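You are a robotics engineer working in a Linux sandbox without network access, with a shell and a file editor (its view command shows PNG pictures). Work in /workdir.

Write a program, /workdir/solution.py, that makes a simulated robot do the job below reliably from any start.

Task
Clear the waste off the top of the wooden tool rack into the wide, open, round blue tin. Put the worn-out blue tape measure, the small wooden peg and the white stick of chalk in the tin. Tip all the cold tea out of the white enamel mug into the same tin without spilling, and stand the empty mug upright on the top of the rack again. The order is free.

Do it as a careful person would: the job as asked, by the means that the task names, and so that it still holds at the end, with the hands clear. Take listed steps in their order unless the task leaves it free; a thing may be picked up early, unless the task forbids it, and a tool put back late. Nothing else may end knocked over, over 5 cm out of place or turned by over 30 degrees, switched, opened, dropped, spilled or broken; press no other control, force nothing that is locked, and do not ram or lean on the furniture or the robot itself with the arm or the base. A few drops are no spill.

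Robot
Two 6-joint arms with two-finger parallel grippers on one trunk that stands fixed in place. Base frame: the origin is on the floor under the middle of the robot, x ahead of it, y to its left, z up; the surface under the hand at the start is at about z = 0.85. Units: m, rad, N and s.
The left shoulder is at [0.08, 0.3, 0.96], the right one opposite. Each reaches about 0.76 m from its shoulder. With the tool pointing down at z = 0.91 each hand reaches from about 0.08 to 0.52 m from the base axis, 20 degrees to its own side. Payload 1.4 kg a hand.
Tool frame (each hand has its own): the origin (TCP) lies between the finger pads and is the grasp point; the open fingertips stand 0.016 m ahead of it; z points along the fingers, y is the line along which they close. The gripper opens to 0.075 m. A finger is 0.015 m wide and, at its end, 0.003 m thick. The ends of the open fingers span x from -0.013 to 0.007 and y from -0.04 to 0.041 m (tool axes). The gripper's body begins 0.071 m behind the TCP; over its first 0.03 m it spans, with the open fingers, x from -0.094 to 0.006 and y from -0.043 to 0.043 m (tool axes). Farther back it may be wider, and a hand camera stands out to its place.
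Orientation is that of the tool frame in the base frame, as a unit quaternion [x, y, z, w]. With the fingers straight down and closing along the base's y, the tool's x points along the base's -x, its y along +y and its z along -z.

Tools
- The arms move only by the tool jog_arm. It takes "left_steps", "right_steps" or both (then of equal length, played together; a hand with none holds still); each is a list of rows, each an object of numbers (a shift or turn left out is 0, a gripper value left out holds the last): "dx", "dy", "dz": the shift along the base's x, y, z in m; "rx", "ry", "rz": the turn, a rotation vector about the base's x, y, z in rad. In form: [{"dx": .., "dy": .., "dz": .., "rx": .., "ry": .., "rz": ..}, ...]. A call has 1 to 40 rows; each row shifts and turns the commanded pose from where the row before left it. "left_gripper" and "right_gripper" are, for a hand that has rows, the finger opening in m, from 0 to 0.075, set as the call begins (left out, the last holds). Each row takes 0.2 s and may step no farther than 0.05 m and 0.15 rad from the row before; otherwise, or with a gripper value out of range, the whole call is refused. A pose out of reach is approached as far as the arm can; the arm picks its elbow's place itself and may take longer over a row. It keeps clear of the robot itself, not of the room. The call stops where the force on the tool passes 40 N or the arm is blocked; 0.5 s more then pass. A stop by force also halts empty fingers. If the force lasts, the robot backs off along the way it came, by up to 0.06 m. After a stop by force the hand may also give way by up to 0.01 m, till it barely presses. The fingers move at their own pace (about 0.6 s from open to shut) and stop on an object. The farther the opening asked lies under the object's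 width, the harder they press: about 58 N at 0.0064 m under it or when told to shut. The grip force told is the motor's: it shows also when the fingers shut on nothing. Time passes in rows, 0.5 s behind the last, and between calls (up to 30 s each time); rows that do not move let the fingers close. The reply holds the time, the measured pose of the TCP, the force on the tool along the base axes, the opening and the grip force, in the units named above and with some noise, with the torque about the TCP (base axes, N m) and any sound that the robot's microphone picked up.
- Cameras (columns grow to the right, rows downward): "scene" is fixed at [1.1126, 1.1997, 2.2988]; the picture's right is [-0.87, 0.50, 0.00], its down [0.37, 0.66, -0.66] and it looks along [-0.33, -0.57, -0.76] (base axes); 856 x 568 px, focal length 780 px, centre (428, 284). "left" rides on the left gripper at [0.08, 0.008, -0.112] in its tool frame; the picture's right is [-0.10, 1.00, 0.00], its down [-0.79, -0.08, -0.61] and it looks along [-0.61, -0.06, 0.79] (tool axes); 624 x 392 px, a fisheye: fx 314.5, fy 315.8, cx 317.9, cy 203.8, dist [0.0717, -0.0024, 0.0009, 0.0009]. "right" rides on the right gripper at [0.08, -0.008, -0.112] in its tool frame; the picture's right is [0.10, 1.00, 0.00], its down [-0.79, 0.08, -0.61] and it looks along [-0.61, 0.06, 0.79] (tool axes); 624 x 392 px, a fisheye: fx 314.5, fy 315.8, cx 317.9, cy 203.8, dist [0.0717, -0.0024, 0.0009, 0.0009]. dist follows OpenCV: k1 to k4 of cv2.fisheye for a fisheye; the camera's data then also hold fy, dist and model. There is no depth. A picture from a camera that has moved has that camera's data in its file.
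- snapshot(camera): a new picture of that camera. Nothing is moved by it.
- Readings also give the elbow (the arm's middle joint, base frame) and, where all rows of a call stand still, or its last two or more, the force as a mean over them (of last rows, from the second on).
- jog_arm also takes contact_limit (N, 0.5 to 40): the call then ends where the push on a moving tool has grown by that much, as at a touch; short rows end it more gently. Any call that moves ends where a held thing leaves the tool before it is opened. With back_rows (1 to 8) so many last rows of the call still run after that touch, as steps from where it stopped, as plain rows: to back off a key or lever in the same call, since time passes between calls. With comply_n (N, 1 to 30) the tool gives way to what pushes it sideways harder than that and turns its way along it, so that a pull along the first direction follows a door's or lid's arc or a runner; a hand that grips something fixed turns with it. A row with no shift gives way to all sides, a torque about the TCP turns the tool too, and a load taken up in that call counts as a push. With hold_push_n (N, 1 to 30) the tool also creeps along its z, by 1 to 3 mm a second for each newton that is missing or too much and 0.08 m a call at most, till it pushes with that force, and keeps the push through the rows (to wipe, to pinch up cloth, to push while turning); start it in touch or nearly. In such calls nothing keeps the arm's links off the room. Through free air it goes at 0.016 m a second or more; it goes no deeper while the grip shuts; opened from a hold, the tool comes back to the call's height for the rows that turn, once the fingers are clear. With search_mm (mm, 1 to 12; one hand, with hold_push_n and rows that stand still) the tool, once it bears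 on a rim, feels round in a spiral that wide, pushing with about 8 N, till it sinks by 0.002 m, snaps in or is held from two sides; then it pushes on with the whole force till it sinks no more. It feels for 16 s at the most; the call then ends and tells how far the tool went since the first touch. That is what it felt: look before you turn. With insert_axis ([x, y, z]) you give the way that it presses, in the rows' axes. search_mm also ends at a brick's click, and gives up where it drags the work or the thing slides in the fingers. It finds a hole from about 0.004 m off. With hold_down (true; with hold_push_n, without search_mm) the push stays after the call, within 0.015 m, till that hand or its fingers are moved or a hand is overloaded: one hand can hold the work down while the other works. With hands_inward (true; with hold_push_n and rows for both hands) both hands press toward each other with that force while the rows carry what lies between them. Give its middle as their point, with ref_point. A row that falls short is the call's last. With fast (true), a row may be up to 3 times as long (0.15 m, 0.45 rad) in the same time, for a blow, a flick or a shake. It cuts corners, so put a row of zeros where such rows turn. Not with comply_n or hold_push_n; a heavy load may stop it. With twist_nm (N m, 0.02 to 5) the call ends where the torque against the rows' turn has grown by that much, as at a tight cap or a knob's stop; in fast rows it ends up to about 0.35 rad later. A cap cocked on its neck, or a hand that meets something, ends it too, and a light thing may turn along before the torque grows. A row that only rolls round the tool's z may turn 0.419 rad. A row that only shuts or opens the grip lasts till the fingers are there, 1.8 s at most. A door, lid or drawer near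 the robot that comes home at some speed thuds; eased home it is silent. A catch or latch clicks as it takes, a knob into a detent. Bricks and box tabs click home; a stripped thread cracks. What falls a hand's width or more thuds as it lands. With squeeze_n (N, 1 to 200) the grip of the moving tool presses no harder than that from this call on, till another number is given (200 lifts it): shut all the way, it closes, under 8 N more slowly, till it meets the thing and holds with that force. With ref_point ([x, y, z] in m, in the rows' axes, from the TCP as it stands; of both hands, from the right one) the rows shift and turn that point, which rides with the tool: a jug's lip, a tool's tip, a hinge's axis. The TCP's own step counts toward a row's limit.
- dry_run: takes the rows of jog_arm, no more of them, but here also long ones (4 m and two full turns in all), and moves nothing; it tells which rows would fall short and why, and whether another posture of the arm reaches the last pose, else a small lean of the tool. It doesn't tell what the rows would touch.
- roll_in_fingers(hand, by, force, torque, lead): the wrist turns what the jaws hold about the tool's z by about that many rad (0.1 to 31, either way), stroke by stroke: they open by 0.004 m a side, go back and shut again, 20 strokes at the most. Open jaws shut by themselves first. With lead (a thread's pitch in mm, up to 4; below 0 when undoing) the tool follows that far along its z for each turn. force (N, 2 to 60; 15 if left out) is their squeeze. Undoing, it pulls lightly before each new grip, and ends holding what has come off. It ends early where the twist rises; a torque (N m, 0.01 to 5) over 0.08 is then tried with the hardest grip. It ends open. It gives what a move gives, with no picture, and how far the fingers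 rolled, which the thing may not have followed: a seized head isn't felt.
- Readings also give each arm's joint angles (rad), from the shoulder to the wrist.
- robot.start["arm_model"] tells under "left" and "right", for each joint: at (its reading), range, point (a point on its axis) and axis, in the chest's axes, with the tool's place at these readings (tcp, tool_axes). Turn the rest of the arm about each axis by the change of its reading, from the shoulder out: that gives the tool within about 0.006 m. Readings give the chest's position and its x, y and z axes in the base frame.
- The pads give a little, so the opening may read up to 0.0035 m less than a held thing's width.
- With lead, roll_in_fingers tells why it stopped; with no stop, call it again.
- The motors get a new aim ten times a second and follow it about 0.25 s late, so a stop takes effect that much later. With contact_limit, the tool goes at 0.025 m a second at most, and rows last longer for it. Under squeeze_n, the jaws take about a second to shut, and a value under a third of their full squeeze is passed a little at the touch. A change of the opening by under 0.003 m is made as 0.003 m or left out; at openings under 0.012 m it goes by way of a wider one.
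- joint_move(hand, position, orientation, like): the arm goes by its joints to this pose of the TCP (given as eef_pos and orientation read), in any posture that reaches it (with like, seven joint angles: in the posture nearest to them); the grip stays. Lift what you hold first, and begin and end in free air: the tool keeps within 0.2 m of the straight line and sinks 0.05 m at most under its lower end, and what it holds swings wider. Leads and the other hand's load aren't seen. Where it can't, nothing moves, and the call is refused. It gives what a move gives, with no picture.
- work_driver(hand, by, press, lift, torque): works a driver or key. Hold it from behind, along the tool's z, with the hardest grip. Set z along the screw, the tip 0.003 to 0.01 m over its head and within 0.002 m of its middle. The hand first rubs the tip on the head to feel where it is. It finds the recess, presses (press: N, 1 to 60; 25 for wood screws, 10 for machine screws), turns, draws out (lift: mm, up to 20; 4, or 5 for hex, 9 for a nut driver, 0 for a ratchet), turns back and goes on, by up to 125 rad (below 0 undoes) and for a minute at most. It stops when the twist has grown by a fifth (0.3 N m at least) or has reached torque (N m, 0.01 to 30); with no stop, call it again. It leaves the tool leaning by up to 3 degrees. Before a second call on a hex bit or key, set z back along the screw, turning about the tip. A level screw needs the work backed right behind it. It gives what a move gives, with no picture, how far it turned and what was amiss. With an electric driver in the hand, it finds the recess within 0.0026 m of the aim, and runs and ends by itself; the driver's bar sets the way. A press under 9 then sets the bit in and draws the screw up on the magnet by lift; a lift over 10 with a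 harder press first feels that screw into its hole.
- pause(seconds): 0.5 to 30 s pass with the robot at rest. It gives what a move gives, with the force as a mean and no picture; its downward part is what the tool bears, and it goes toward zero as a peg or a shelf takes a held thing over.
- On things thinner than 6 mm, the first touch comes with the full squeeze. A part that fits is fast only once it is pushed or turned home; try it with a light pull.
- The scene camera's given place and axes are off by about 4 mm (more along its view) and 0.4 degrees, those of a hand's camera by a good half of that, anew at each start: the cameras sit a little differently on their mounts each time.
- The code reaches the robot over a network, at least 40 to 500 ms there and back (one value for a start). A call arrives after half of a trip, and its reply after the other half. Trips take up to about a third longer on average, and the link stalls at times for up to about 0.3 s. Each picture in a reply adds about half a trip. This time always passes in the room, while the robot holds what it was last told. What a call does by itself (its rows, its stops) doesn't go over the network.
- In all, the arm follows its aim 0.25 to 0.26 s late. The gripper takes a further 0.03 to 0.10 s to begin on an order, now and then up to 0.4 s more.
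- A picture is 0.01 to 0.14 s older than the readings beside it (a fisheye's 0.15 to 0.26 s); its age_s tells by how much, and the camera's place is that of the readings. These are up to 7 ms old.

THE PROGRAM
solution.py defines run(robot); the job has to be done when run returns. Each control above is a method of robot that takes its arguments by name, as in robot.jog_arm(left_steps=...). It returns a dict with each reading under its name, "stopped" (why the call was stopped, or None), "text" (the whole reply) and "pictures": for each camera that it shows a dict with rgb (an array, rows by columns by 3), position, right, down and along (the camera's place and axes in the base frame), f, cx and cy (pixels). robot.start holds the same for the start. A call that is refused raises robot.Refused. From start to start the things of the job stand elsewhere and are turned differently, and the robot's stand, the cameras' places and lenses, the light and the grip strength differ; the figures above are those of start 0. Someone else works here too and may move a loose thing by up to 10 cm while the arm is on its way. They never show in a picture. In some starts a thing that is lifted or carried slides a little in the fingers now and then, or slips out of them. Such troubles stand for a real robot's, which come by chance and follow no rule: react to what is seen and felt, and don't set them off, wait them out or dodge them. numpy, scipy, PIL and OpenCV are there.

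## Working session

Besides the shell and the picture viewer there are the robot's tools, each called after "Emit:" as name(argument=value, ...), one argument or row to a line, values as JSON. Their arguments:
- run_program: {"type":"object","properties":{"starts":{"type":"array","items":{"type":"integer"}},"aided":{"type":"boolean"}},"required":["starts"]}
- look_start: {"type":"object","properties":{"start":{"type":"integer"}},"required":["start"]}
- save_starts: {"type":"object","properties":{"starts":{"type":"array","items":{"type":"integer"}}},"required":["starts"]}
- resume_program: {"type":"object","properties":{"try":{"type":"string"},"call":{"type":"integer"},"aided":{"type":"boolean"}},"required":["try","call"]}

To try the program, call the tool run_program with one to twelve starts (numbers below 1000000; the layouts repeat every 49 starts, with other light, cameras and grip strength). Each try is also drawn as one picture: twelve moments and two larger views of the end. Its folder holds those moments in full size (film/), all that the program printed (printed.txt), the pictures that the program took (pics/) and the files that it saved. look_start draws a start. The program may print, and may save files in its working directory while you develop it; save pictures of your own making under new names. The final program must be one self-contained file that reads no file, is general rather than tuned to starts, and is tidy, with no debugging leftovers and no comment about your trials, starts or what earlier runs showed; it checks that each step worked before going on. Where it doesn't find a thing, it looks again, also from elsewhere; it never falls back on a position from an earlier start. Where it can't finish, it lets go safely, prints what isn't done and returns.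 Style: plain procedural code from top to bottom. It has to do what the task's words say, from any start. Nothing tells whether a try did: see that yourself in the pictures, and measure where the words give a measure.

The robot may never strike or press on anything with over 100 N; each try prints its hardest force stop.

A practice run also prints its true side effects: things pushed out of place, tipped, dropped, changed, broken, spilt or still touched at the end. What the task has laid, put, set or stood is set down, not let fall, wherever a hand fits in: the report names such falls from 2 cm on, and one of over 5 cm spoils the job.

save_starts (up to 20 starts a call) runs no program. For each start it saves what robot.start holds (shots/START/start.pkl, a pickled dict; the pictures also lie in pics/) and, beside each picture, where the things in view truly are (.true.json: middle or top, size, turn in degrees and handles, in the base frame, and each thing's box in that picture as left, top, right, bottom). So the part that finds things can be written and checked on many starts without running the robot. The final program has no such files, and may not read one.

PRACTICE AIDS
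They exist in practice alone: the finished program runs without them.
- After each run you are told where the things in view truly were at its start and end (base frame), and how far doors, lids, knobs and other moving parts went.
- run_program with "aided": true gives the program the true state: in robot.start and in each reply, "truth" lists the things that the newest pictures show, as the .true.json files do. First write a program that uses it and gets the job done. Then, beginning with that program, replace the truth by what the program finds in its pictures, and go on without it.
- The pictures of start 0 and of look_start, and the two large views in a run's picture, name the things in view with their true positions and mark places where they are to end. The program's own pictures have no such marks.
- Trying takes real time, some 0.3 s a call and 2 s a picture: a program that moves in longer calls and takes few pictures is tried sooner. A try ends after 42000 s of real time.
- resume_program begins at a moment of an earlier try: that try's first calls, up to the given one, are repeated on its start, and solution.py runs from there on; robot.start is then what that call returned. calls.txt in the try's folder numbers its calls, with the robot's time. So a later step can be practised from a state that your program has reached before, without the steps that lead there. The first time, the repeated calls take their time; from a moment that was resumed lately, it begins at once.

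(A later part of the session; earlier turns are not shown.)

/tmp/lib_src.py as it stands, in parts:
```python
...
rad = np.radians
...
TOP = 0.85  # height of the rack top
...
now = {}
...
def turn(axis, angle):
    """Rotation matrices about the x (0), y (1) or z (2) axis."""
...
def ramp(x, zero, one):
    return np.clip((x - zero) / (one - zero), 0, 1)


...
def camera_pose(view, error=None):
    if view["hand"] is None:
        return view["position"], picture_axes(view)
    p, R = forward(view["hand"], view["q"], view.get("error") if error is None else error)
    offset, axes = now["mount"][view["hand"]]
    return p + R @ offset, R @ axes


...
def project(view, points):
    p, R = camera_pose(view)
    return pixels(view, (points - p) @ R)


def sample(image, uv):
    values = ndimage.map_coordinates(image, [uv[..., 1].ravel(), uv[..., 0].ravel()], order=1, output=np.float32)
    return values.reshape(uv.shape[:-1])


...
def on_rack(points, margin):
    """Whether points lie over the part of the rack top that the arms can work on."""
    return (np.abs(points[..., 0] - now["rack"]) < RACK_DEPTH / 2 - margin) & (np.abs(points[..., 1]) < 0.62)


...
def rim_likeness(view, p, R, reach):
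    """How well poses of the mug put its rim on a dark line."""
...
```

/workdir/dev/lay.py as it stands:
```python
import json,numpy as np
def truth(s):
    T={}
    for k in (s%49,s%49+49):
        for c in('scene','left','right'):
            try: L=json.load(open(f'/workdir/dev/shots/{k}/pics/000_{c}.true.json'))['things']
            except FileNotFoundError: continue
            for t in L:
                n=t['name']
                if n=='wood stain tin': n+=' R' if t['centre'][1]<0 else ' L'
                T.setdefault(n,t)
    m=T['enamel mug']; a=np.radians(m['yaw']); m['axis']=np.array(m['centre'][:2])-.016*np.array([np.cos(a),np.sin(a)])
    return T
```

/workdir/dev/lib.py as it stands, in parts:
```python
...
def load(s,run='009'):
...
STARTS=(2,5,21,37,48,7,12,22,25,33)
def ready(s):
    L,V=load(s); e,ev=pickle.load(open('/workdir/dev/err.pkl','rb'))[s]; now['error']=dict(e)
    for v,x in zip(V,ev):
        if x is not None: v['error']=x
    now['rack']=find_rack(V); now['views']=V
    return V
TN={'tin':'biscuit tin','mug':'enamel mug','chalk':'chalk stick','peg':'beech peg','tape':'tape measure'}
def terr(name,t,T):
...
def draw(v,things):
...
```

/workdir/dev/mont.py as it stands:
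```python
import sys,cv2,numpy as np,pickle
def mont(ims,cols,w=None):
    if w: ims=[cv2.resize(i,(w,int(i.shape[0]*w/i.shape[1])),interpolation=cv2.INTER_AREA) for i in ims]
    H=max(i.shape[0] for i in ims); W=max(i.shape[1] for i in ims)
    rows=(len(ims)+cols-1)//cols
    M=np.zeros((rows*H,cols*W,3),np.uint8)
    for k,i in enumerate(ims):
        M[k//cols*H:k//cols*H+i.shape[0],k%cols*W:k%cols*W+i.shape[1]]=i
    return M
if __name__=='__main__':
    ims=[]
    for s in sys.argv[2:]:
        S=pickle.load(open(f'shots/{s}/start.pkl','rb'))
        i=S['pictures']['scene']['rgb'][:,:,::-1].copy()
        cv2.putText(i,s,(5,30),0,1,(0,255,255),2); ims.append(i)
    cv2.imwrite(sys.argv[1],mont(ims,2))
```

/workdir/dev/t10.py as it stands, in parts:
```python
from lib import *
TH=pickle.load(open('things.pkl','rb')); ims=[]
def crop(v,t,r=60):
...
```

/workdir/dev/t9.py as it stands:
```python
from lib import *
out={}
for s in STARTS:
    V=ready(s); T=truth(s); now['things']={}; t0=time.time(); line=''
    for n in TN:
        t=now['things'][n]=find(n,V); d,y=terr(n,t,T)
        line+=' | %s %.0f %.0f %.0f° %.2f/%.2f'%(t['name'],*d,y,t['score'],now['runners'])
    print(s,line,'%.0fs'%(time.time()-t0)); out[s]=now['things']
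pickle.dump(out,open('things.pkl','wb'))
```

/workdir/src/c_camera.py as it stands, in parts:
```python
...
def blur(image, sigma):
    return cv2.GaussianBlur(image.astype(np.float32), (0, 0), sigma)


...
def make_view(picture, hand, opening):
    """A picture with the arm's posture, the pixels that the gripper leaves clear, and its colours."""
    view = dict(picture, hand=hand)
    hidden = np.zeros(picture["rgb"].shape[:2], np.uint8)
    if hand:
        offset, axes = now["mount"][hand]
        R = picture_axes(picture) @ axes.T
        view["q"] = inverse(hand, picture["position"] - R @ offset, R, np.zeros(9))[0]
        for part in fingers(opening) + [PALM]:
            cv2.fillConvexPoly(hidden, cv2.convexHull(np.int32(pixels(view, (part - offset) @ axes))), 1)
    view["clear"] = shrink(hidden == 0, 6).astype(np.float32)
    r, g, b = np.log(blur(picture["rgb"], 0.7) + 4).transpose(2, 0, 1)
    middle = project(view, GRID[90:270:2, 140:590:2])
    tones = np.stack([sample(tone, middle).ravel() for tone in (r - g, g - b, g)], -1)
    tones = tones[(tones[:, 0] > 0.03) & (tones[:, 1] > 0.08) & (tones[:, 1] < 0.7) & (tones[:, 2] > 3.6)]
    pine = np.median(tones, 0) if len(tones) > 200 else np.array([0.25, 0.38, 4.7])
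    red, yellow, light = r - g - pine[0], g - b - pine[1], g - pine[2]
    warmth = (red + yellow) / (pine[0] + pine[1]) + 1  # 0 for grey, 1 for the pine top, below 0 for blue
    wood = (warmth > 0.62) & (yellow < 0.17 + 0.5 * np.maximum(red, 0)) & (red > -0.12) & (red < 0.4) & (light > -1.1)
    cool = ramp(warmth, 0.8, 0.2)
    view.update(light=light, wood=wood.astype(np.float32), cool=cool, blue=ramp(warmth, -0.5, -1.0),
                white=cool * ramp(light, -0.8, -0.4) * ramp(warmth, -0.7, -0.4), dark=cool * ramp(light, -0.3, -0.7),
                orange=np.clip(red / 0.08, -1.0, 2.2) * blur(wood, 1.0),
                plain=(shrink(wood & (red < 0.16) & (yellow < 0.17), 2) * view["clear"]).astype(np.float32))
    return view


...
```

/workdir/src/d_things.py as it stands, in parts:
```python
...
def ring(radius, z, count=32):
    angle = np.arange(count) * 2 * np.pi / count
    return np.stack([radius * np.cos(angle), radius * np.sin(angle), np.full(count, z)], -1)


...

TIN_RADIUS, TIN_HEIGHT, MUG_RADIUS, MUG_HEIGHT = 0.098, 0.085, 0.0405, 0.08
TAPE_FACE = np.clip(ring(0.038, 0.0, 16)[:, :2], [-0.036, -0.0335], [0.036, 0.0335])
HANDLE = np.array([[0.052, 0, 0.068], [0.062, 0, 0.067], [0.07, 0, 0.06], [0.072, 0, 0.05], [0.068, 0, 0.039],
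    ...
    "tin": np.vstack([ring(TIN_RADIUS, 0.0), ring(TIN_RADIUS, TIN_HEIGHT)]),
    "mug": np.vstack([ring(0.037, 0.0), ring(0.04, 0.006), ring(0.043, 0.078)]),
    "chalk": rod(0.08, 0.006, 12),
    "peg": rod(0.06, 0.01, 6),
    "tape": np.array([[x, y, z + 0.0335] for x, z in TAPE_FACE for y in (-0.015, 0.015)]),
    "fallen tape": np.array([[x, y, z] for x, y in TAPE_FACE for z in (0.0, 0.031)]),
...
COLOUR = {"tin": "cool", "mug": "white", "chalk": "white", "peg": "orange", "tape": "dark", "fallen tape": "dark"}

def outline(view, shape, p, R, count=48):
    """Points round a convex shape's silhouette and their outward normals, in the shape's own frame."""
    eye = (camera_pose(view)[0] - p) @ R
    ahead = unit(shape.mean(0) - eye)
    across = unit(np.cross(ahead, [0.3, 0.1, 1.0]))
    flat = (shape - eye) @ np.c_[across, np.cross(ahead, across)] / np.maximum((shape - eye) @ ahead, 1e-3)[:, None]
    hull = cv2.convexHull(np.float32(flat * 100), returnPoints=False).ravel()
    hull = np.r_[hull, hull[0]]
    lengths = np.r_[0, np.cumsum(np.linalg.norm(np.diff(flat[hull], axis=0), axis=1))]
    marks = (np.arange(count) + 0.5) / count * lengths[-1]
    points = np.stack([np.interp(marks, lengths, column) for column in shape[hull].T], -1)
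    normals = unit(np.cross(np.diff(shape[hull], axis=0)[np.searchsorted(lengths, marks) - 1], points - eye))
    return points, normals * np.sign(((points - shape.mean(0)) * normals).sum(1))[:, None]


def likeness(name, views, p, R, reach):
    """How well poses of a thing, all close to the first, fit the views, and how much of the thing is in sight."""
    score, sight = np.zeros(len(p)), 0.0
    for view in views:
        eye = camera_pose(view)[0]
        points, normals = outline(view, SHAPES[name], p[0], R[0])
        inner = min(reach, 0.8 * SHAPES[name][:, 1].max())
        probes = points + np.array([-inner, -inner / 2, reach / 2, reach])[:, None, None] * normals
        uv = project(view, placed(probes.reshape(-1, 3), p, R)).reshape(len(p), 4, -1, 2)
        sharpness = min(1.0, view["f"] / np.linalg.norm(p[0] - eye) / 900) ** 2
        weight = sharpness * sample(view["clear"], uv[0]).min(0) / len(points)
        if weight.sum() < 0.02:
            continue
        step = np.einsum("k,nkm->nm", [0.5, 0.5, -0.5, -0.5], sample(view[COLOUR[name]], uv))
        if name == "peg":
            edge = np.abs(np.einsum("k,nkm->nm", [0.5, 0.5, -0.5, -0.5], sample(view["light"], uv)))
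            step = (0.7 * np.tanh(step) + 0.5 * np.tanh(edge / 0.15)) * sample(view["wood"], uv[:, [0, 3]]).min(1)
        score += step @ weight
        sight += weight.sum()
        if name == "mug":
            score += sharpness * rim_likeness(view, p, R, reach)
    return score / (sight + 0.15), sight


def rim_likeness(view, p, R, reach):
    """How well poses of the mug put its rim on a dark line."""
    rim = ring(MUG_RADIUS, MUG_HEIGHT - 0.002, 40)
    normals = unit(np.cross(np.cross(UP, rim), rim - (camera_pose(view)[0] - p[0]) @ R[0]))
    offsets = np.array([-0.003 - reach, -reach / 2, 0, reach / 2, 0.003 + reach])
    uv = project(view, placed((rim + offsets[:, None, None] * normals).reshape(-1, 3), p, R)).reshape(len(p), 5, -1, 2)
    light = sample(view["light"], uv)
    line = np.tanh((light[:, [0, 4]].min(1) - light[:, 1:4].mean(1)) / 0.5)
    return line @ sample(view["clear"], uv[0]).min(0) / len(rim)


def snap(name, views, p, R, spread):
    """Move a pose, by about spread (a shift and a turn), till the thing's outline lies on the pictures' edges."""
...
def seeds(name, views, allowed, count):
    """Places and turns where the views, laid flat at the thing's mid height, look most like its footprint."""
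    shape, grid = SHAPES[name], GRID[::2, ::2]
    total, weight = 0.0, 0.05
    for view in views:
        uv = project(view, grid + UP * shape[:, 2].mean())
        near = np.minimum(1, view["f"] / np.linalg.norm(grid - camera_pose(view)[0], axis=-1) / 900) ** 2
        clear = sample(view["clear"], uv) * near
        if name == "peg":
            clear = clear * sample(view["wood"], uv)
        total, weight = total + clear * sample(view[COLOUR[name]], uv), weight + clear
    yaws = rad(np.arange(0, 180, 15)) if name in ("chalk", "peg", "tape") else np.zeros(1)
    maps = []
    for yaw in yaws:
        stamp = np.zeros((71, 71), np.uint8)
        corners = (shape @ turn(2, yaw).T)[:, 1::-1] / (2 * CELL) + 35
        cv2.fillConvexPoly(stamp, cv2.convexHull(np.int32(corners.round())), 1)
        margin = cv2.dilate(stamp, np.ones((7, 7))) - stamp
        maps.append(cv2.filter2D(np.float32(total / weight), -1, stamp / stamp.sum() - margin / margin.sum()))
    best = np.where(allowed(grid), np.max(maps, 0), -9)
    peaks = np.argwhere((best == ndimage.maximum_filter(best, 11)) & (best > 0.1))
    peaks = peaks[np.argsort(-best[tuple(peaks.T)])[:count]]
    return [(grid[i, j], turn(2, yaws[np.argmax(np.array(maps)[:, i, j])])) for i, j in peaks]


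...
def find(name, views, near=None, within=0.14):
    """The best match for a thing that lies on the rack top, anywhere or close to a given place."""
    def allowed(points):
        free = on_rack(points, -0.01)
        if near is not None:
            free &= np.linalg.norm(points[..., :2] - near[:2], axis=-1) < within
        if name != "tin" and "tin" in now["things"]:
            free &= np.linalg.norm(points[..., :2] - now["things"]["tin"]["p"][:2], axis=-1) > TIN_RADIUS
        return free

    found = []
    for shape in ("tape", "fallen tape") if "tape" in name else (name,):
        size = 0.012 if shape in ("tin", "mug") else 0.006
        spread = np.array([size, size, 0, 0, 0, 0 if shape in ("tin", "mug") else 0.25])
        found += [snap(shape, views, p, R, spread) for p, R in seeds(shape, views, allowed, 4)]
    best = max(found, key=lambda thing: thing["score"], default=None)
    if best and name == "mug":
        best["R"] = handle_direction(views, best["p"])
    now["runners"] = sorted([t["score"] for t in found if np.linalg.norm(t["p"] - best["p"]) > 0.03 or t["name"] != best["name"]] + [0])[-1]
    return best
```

View /workdir/dev/m1.png

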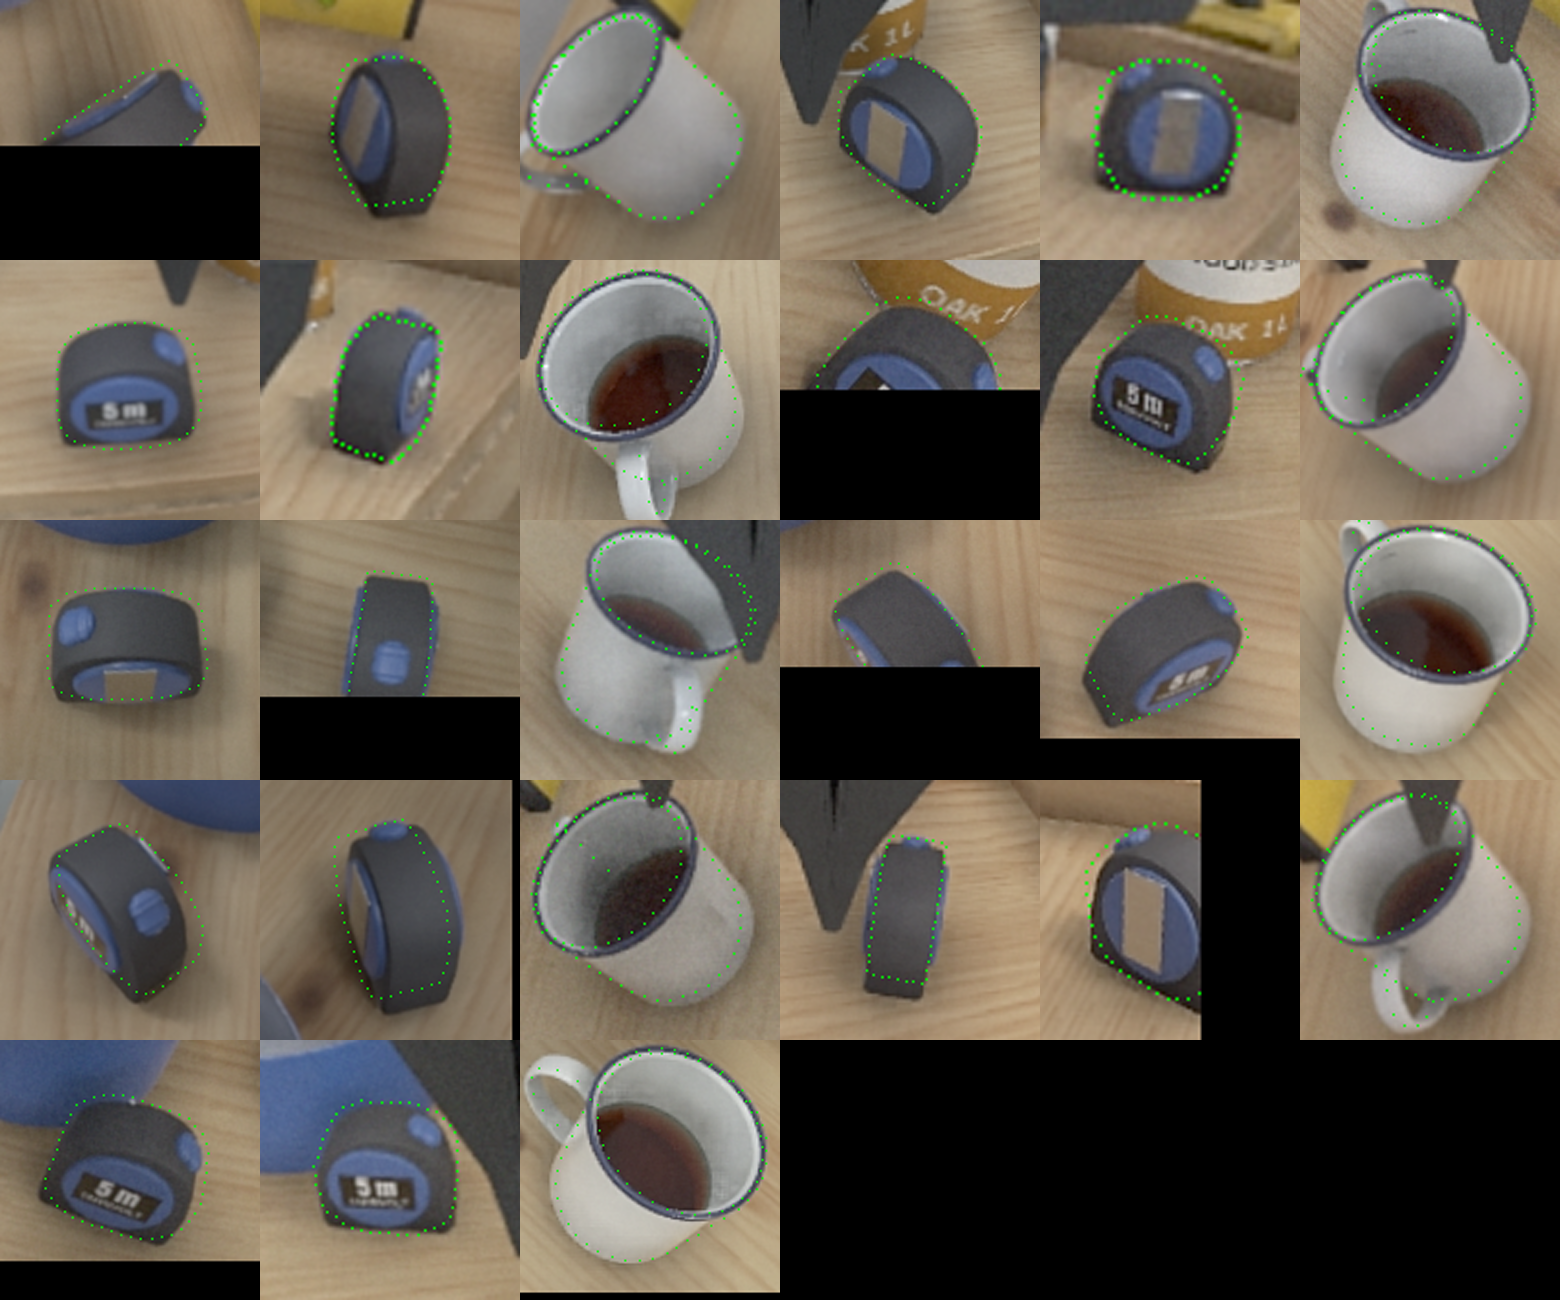

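```bash
cd /workdir; python - <<'E'
s=open('src/d_things.py').read()
s=s.replace('''TAPE_FACE = np.clip(ring(0.038, 0.0, 16)[:, :2], [-0.036, -0.0335], [0.036, 0.0335])''','''TAPE_FACE = np.vstack([ring(0.034, 0.0, 16)[:9, :2], [[-0.034, -0.032], [0.034, -0.032]]])''')
s=s.replace('''np.array([[x, y, z + 0.0335] for x, z in TAPE_FACE for y in (-0.015, 0.015)])''','''np.array([[x, y, z + 0.032] for x, z in TAPE_FACE for y in (-0.015, 0.015)])''')
s=s.replace('''ring(0.037, 0.0), ring(0.04, 0.006), ring(0.043, 0.078)''','''ring(0.039, 0.0), ring(0.0412, 0.004), ring(0.043, 0.078)''')
s=s.replace('''        margin = cv2.dilate(stamp, np.ones((7, 7))) - stamp
        maps.append(cv2.filter2D(np.float32(total / weight), -1, stamp / stamp.sum() - margin / margin.sum()))
''','''        margin = cv2.dilate(stamp, np.ones((7, 7))) - stamp
        along, across = (np.dstack(np.mgrid[-35:36, -35:36]) @ turn(2, yaw)[:2, :2]).transpose(2, 0, 1)
        end = np.abs(along) * np.ptp(shape[:, 1]) > np.abs(across) * np.ptp(shape[:, 0])
        sides = [margin * part for part in (end & (along > 0), end & (along < 0), ~end & (across > 0), ~end & (across < 0))]
        steps = [cv2.filter2D(np.float32(total / weight), -1, stamp / stamp.sum() - side / side.sum()) for side in sides]
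        maps.append(np.min(steps, 0) if name in ("chalk", "peg") else np.mean(steps, 0))
''')
s=s.replace('''        found += [snap(shape, views, p, R, spread) for p, R in seeds(shape, views, allowed, 4)]
''','''        for p, R in seeds(shape, views, allowed, 10 if shape == "peg" else 4):
            found += [snap(shape, views, p, turn(2, yaw) @ R, spread) for yaw in rad(TRIAL_TURNS.get(shape, [0]))]
''')
s=s.replace('''

def outline(''','''TRIAL_TURNS = {"tape": [0, 45, 90, 135], "fallen tape": [0, 90, 180, 270]}


def outline(''')
open('src/d_things.py','w').write(s)
s=open('src/c_camera.py').read()
s=s.replace("dark=cool * ramp(light, -0.3, -0.7),","\n                dark=cool * ramp(light, -0.1, -0.5) * ramp(warmth, -1.2, -0.6),").replace("-0.4), \n","-0.4),\n")
s=s.replace("orange=np.clip(red / 0.08, -1.0, 2.2) * blur(wood, 1.0),","orange=np.clip(red / 0.08, -1.0, 2.2) * blur(wood, 1.0) * ramp(yellow - red, -0.2, -0.12),")
open('src/c_camera.py','w').write(s)
E
cd dev; python t9.py
```

```text
2  | tin -11 5 0° 0.81/0.04 | mug -9 10 0° 0.46/0.03 | chalk -12 8 0° 0.90/0.19 | peg -229 146 16° 0.41/0.39 | tape -9 4 -4° 0.53/0.26 10s
5  | tin 6 -11 0° 0.87/0.10 | mug 11 -11 4° 0.67/0.04 | chalk 7 -11 -1° 0.91/0.27 | peg 393 -226 -24° 0.43/0.40 | tape 8 -13 -1° 0.56/0.35 10s
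21  | tin -10 4 0° 0.87/0.11 | mug -7 4 5° 0.59/0.05 | chalk -10 4 -0° 0.90/0.32 | peg -11 4 2° 0.70/0.43 | tape -7 4 -3° 0.56/0.38 10s
37  | tin 2 1 0° 0.89/0.02 | mug 8 0 4° 0.61/0.01 | chalk 4 1 -0° 0.82/0.23 | peg 4 2 0° 0.70/0.51 | tape 2 1 10° 0.55/0.29 10s
48  | tin 4 -11 0° 0.81/0.15 | mug 3 -10 1° 0.55/0.04 | chalk 3 -10 1° 0.69/0.24 | peg 2 -9 0° 0.77/0.45 | tape 5 -10 -0° 0.58/0.26 10s
7  | tin -1 -3 0° 0.85/0.01 | mug 3 -3 2° 0.60/0.04 | chalk -1 -2 -0° 0.88/0.22 | peg -2 -3 -1° 0.73/0.46 | tape -1 -2 2° 0.62/0.25 10s
12  | tin -15 0 0° 0.68/0.12 | mug -8 -1 -2° 0.57/0.10 | chalk -15 1 -1° 0.89/0.23 | peg -13 3 -1° 0.70/0.41 | tape -20 -0 1° 0.52/0.25 11s
22  | tin -7 -3 0° 0.85/0.06 | mug -2 0 2° 0.53/0.00 | chalk -6 -1 0° 0.86/0.17 | peg -5 -2 -1° 0.65/0.52 | tape -6 -4 -5° 0.56/0.20 11s
25  | tin 2 -2 0° 0.83/0.03 | mug 4 1 1° 0.45/0.00 | chalk 3 -2 0° 0.78/0.25 | peg 3 -2 0° 0.69/0.48 | tape 3 -2 -3° 0.53/0.19 10s
33  | tin -2 1 0° 0.73/0.07 | mug 2 -0 2° 0.70/0.01 | chalk 2 -1 -0° 0.93/0.20 | peg 1 -2 -1° 0.72/0.43 | tape -1 2 2° 0.66/0.40 10s
```

```bash
cd /workdir/dev; cat > t11.py <<'E'
from lib import *
import lib
from scipy.optimize import minimize
TH=pickle.load(open('things.pkl','rb')); ims=[]
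for s in STARTS:
    V=ready(s); T=truth(s); off=TH[s]['chalk']['p'][:2]-T['chalk stick']['centre'][:2]; m=TH[s]['mug']
    vs=[v for v in V[:-1] if np.linalg.norm(camera_pose(v)[0]-m['p'])<.5]
    def f(x):
        lib.MUG_RADIUS=.0405+x[3]*1e-3
        return -sum(rim_likeness(v,(m['p']+x[:3]*1e-3)[None],np.eye(3)[None],.002)[0] for v in vs)
    o=minimize(f,np.zeros(4),method='Nelder-Mead',options=dict(initial_simplex=np.vstack([np.zeros(4),np.eye(4)*2]),xatol=.1,fatol=1e-3)); lib.MUG_RADIUS=.0405
    g=T['beech peg']; now['things']={}
    t=snap('peg',V,np.r_[g['centre'][:2]+off,TOP],turn(2,rad(g['yaw'])),np.array([.003,.003,0,0,0,.1]))
    print(s,'rim',o.x,(m['p'][:2]-T['enamel mug']['axis']-off)*1e3+o.x[:2],'%.2f'%(-o.fun/len(vs)),'peg %.2f sight %.2f'%(t['score'],t['sight']))
    if s in(2,5,22,37):
        c=[snap('peg',V,p,R,np.array([.006,.006,0,0,0,.25])) for p,R in seeds('peg',V,lambda P:on_rack(P,-.01),10)]
        c=sorted([k for k in c if np.linalg.norm(k['p']-t['p'])>.03],key=lambda k:-k['score'])[:3]
        for k in [t]+c:
            vs=[v for v in V if sample(v['clear'],project(v,k['p'][None]))[0]>.9]
            v=min(vs,key=lambda v:np.linalg.norm(camera_pose(v)[0]-k['p'])/v['f']); im=cv2.copyMakeBorder(draw(v,[k]),99,99,99,99,0); x,y=np.int32(project(v,k['p']))+99
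            im=cv2.resize(im[y-45:y+45,x-60:x+60],(320,240),interpolation=cv2.INTER_CUBIC); cv2.putText(im,'%d %.2f %.1f'%(s,k['score'],k['sight']),(5,20),0,.6,(255,255,255),2); ims.append(im)
cv2.imwrite('m1.png',mont(ims,4))
E
python t11.py
```

```text
2 rim [ 0.2 -3.8  1.2  5.1] [ 3.8 -1.1] 0.45 peg 0.66 sight 4.23
5 rim [-2.9  1.4  1.4  2.7] [0.7 0.7] 0.26 peg 0.60 sight 1.24
21 rim [-1.8  2.4  0.3  2.7] [0.7 2.5] 0.24 peg 0.70 sight 3.18
37 rim [-4.3  1.5  3.1  2.9] [-0.   0.3] 0.16 peg 0.70 sight 4.71
48 rim [-1.1  0.5  2.8  2.3] [-0.8  0.7] 0.10 peg 0.77 sight 4.73
7 rim [-3.   1.1  1.2  2.8] [1.2 0.4] 0.19 peg 0.73 sight 4.89
12 rim [-1.9  2.   2.3  1.7] [ 4.6 -0.3] 0.21 peg 0.70 sight 2.35
22 rim [-0.5  0.3  0.8  1.6] [3.  1.6] 0.18 peg 0.65 sight 2.51
25 rim [-0.8 -0.9  1.2  2.9] [0.1 2.2] 0.56 peg 0.70 sight 3.76
33 rim [-1.9  0.7  0.7  2.6] [-1.3  1.3] 0.28 peg 0.72 sight 4.70
```

View /workdir/dev/m1.png

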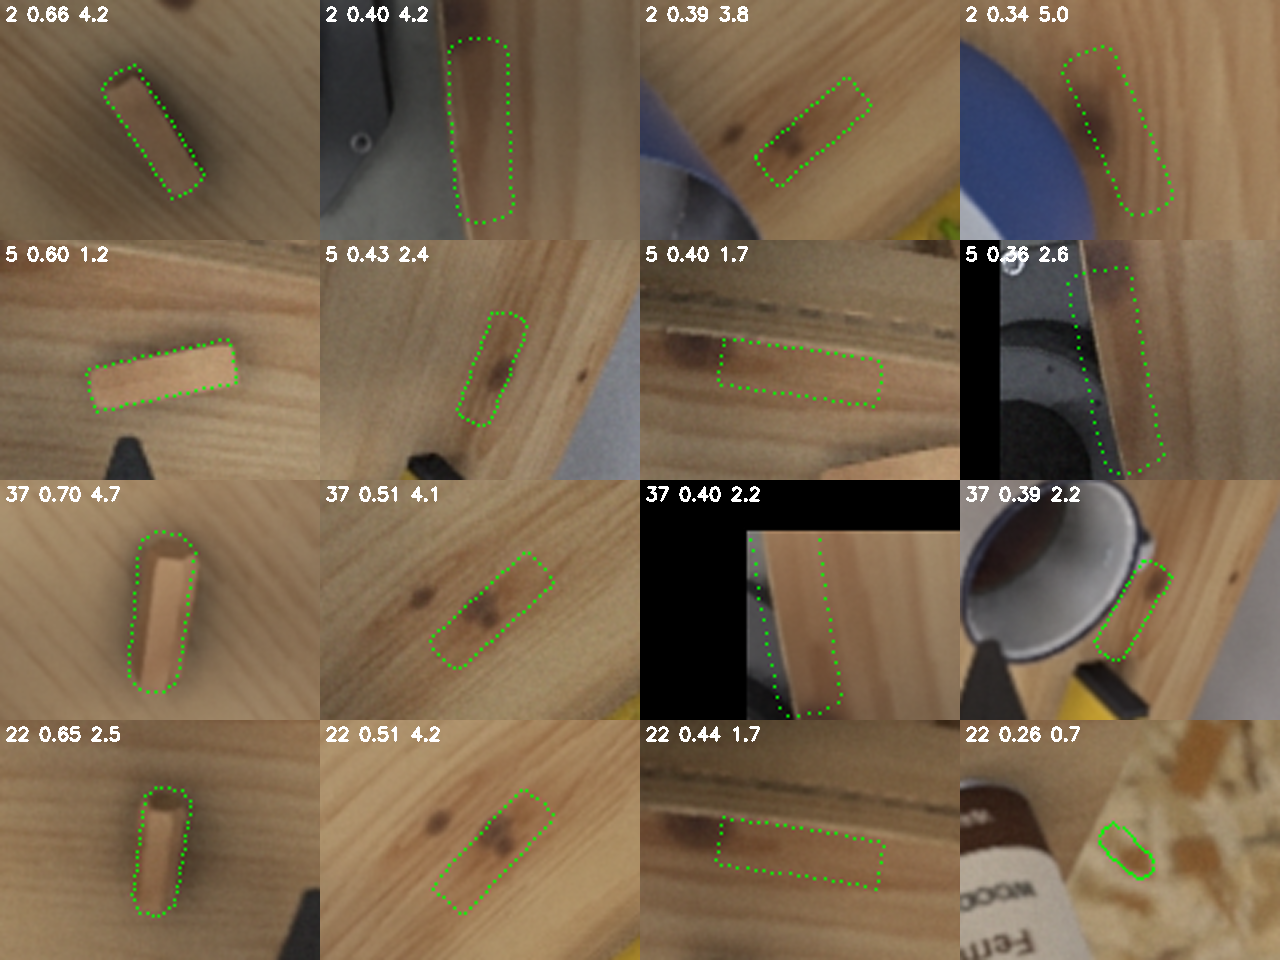

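```bash
cd /workdir; python - <<'E'
s=open('src/d_things.py').read()
s=s.replace("0.098, 0.085, 0.0405, 0.08","0.098, 0.085, 0.0425, 0.08").replace("ring(0.043, 0.078)","ring(0.042, 0.078)").replace("MUG_HEIGHT - 0.002, 40","MUG_HEIGHT - 0.001, 40")
s=s.replace('''            edge = np.abs(np.einsum("k,nkm->nm", [0.5, 0.5, -0.5, -0.5], sample(view["light"], uv)))
            step = (0.7 * np.tanh(step) + 0.5 * np.tanh(edge / 0.15)) * sample(view["wood"], uv[:, [0, 3]]).min(1)''','''            edge = np.einsum("k,nkm->nm", [0.5, 0.5, -0.5, -0.5], sample(view["light"], uv))
            edge = np.tanh(np.maximum(edge, np.minimum(-edge - 0.12, 0.1)).clip(-0.05) / 0.12)
            step = (0.6 * np.tanh(step) + 0.6 * edge) * sample(view["wood"], uv[:, [0, 3]]).min(1)''')
s=s.replace('''        if name == "peg":
            clear = clear * sample(view["wood"], uv)
        total, weight = total + clear * sample(view[COLOUR[name]], uv), weight + clear''','''        colour = sample(view[COLOUR[name]], uv)
        if name == "peg":  # as light as the wood round it, unlike a knot
            clear, light = clear * sample(view["wood"], uv), sample(view["light"], uv)
            colour = colour + np.clip((light - blur(light * clear, 4) / (blur(clear, 4) + 1e-4)) / 0.12, -1.5, 1.0)
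        total, weight = total + clear * colour, weight + clear''')
s=s.replace('10 if shape == "peg" else 4','20 if shape == "peg" else 4').replace("(best > 0.1)","(best > 0.05)")
s=s.replace('''    now["runners"]''','''    now["rank"] = found.index(best) if False else [t is best for t in found].index(True) if best else -1
    now["runners"]''')
open('src/d_things.py','w').write(s)
E
cd dev; sed -i "s/%.2f\/%.2f'%(t\['name'\],\*d,y,t\['score'\],now\['runners'\])/%.2f\/%.2f #%d'%(t['name'],*d,y,t['score'],now['runners'],now['rank'])/" t9.py; python t9.py
```

```text
2  | tin -11 5 0° 0.81/0.04 #0 | mug -9 9 0° 0.59/0.21 #0 | chalk -12 8 0° 0.90/0.19 #0 | peg -11 8 -1° 0.65/0.21 #0 | tape -9 4 -4° 0.53/0.26 #3 13s
5  | tin 6 -11 0° 0.87/0.10 #3 | mug 8 -10 0° 0.77/0.03 #0 | chalk 7 -11 -1° 0.91/0.27 #0 | peg 7 -10 0° 0.62/0.32 #0 | tape 7 -13 -1° 0.55/0.35 #0 13s
21  | tin -10 4 0° 0.87/0.11 #0 | mug -10 6 1° 0.72/0.06 #1 | chalk -10 4 -0° 0.90/0.32 #0 | peg -11 4 0° 0.66/0.27 #0 | tape -7 4 -2° 0.56/0.38 #0 13s
37  | tin 2 1 0° 0.89/0.04 #1 | mug 7 1 4° 0.69/0.04 #0 | chalk 4 1 -0° 0.82/0.23 #0 | peg 4 2 0° 0.62/0.36 #0 | tape 2 1 11° 0.55/0.31 #0 13s
48  | tin 4 -11 0° 0.81/0.15 #2 | mug 2 -10 1° 0.64/0.06 #0 | chalk 3 -10 1° 0.69/0.24 #0 | peg 2 -9 0° 0.75/0.18 #0 | tape 5 -10 -0° 0.59/0.26 #1 14s
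7  | tin -1 -3 0° 0.85/0.01 #1 | mug 0 -2 2° 0.69/0.06 #0 | chalk -1 -2 -0° 0.88/0.22 #0 | peg -2 -3 -0° 0.66/0.39 #0 | tape -1 -2 0° 0.61/0.25 #1 13s
12  | tin -15 0 0° 0.68/0.12 #2 | mug -11 -0 -2° 0.65/0.08 #0 | chalk -15 1 -1° 0.89/0.23 #0 | peg -13 3 1° 0.69/0.27 #1 | tape -20 -1 1° 0.52/0.25 #0 13s
22  | tin -7 -3 0° 0.86/0.05 #0 | mug -4 0 2° 0.62/0.00 #0 | chalk -6 -1 0° 0.86/0.18 #0 | peg -5 -1 0° 0.51/0.31 #0 | tape -7 -4 -4° 0.56/0.19 #4 12s
25  | tin 2 -2 0° 0.83/0.01 #0 | mug 3 -0 -3° 0.54/0.00 #0 | chalk 3 -2 0° 0.78/0.25 #0 | peg 3 -2 1° 0.60/0.23 #1 | tape 3 -2 -3° 0.53/0.18 #1 14s
33  | tin -2 1 0° 0.73/0.08 #1 | mug 1 0 2° 0.81/0.03 #0 | chalk 2 -1 -0° 0.93/0.20 #0 | peg 1 -2 0° 0.67/0.27 #0 | tape -1 2 2° 0.66/0.40 #0 13s
```

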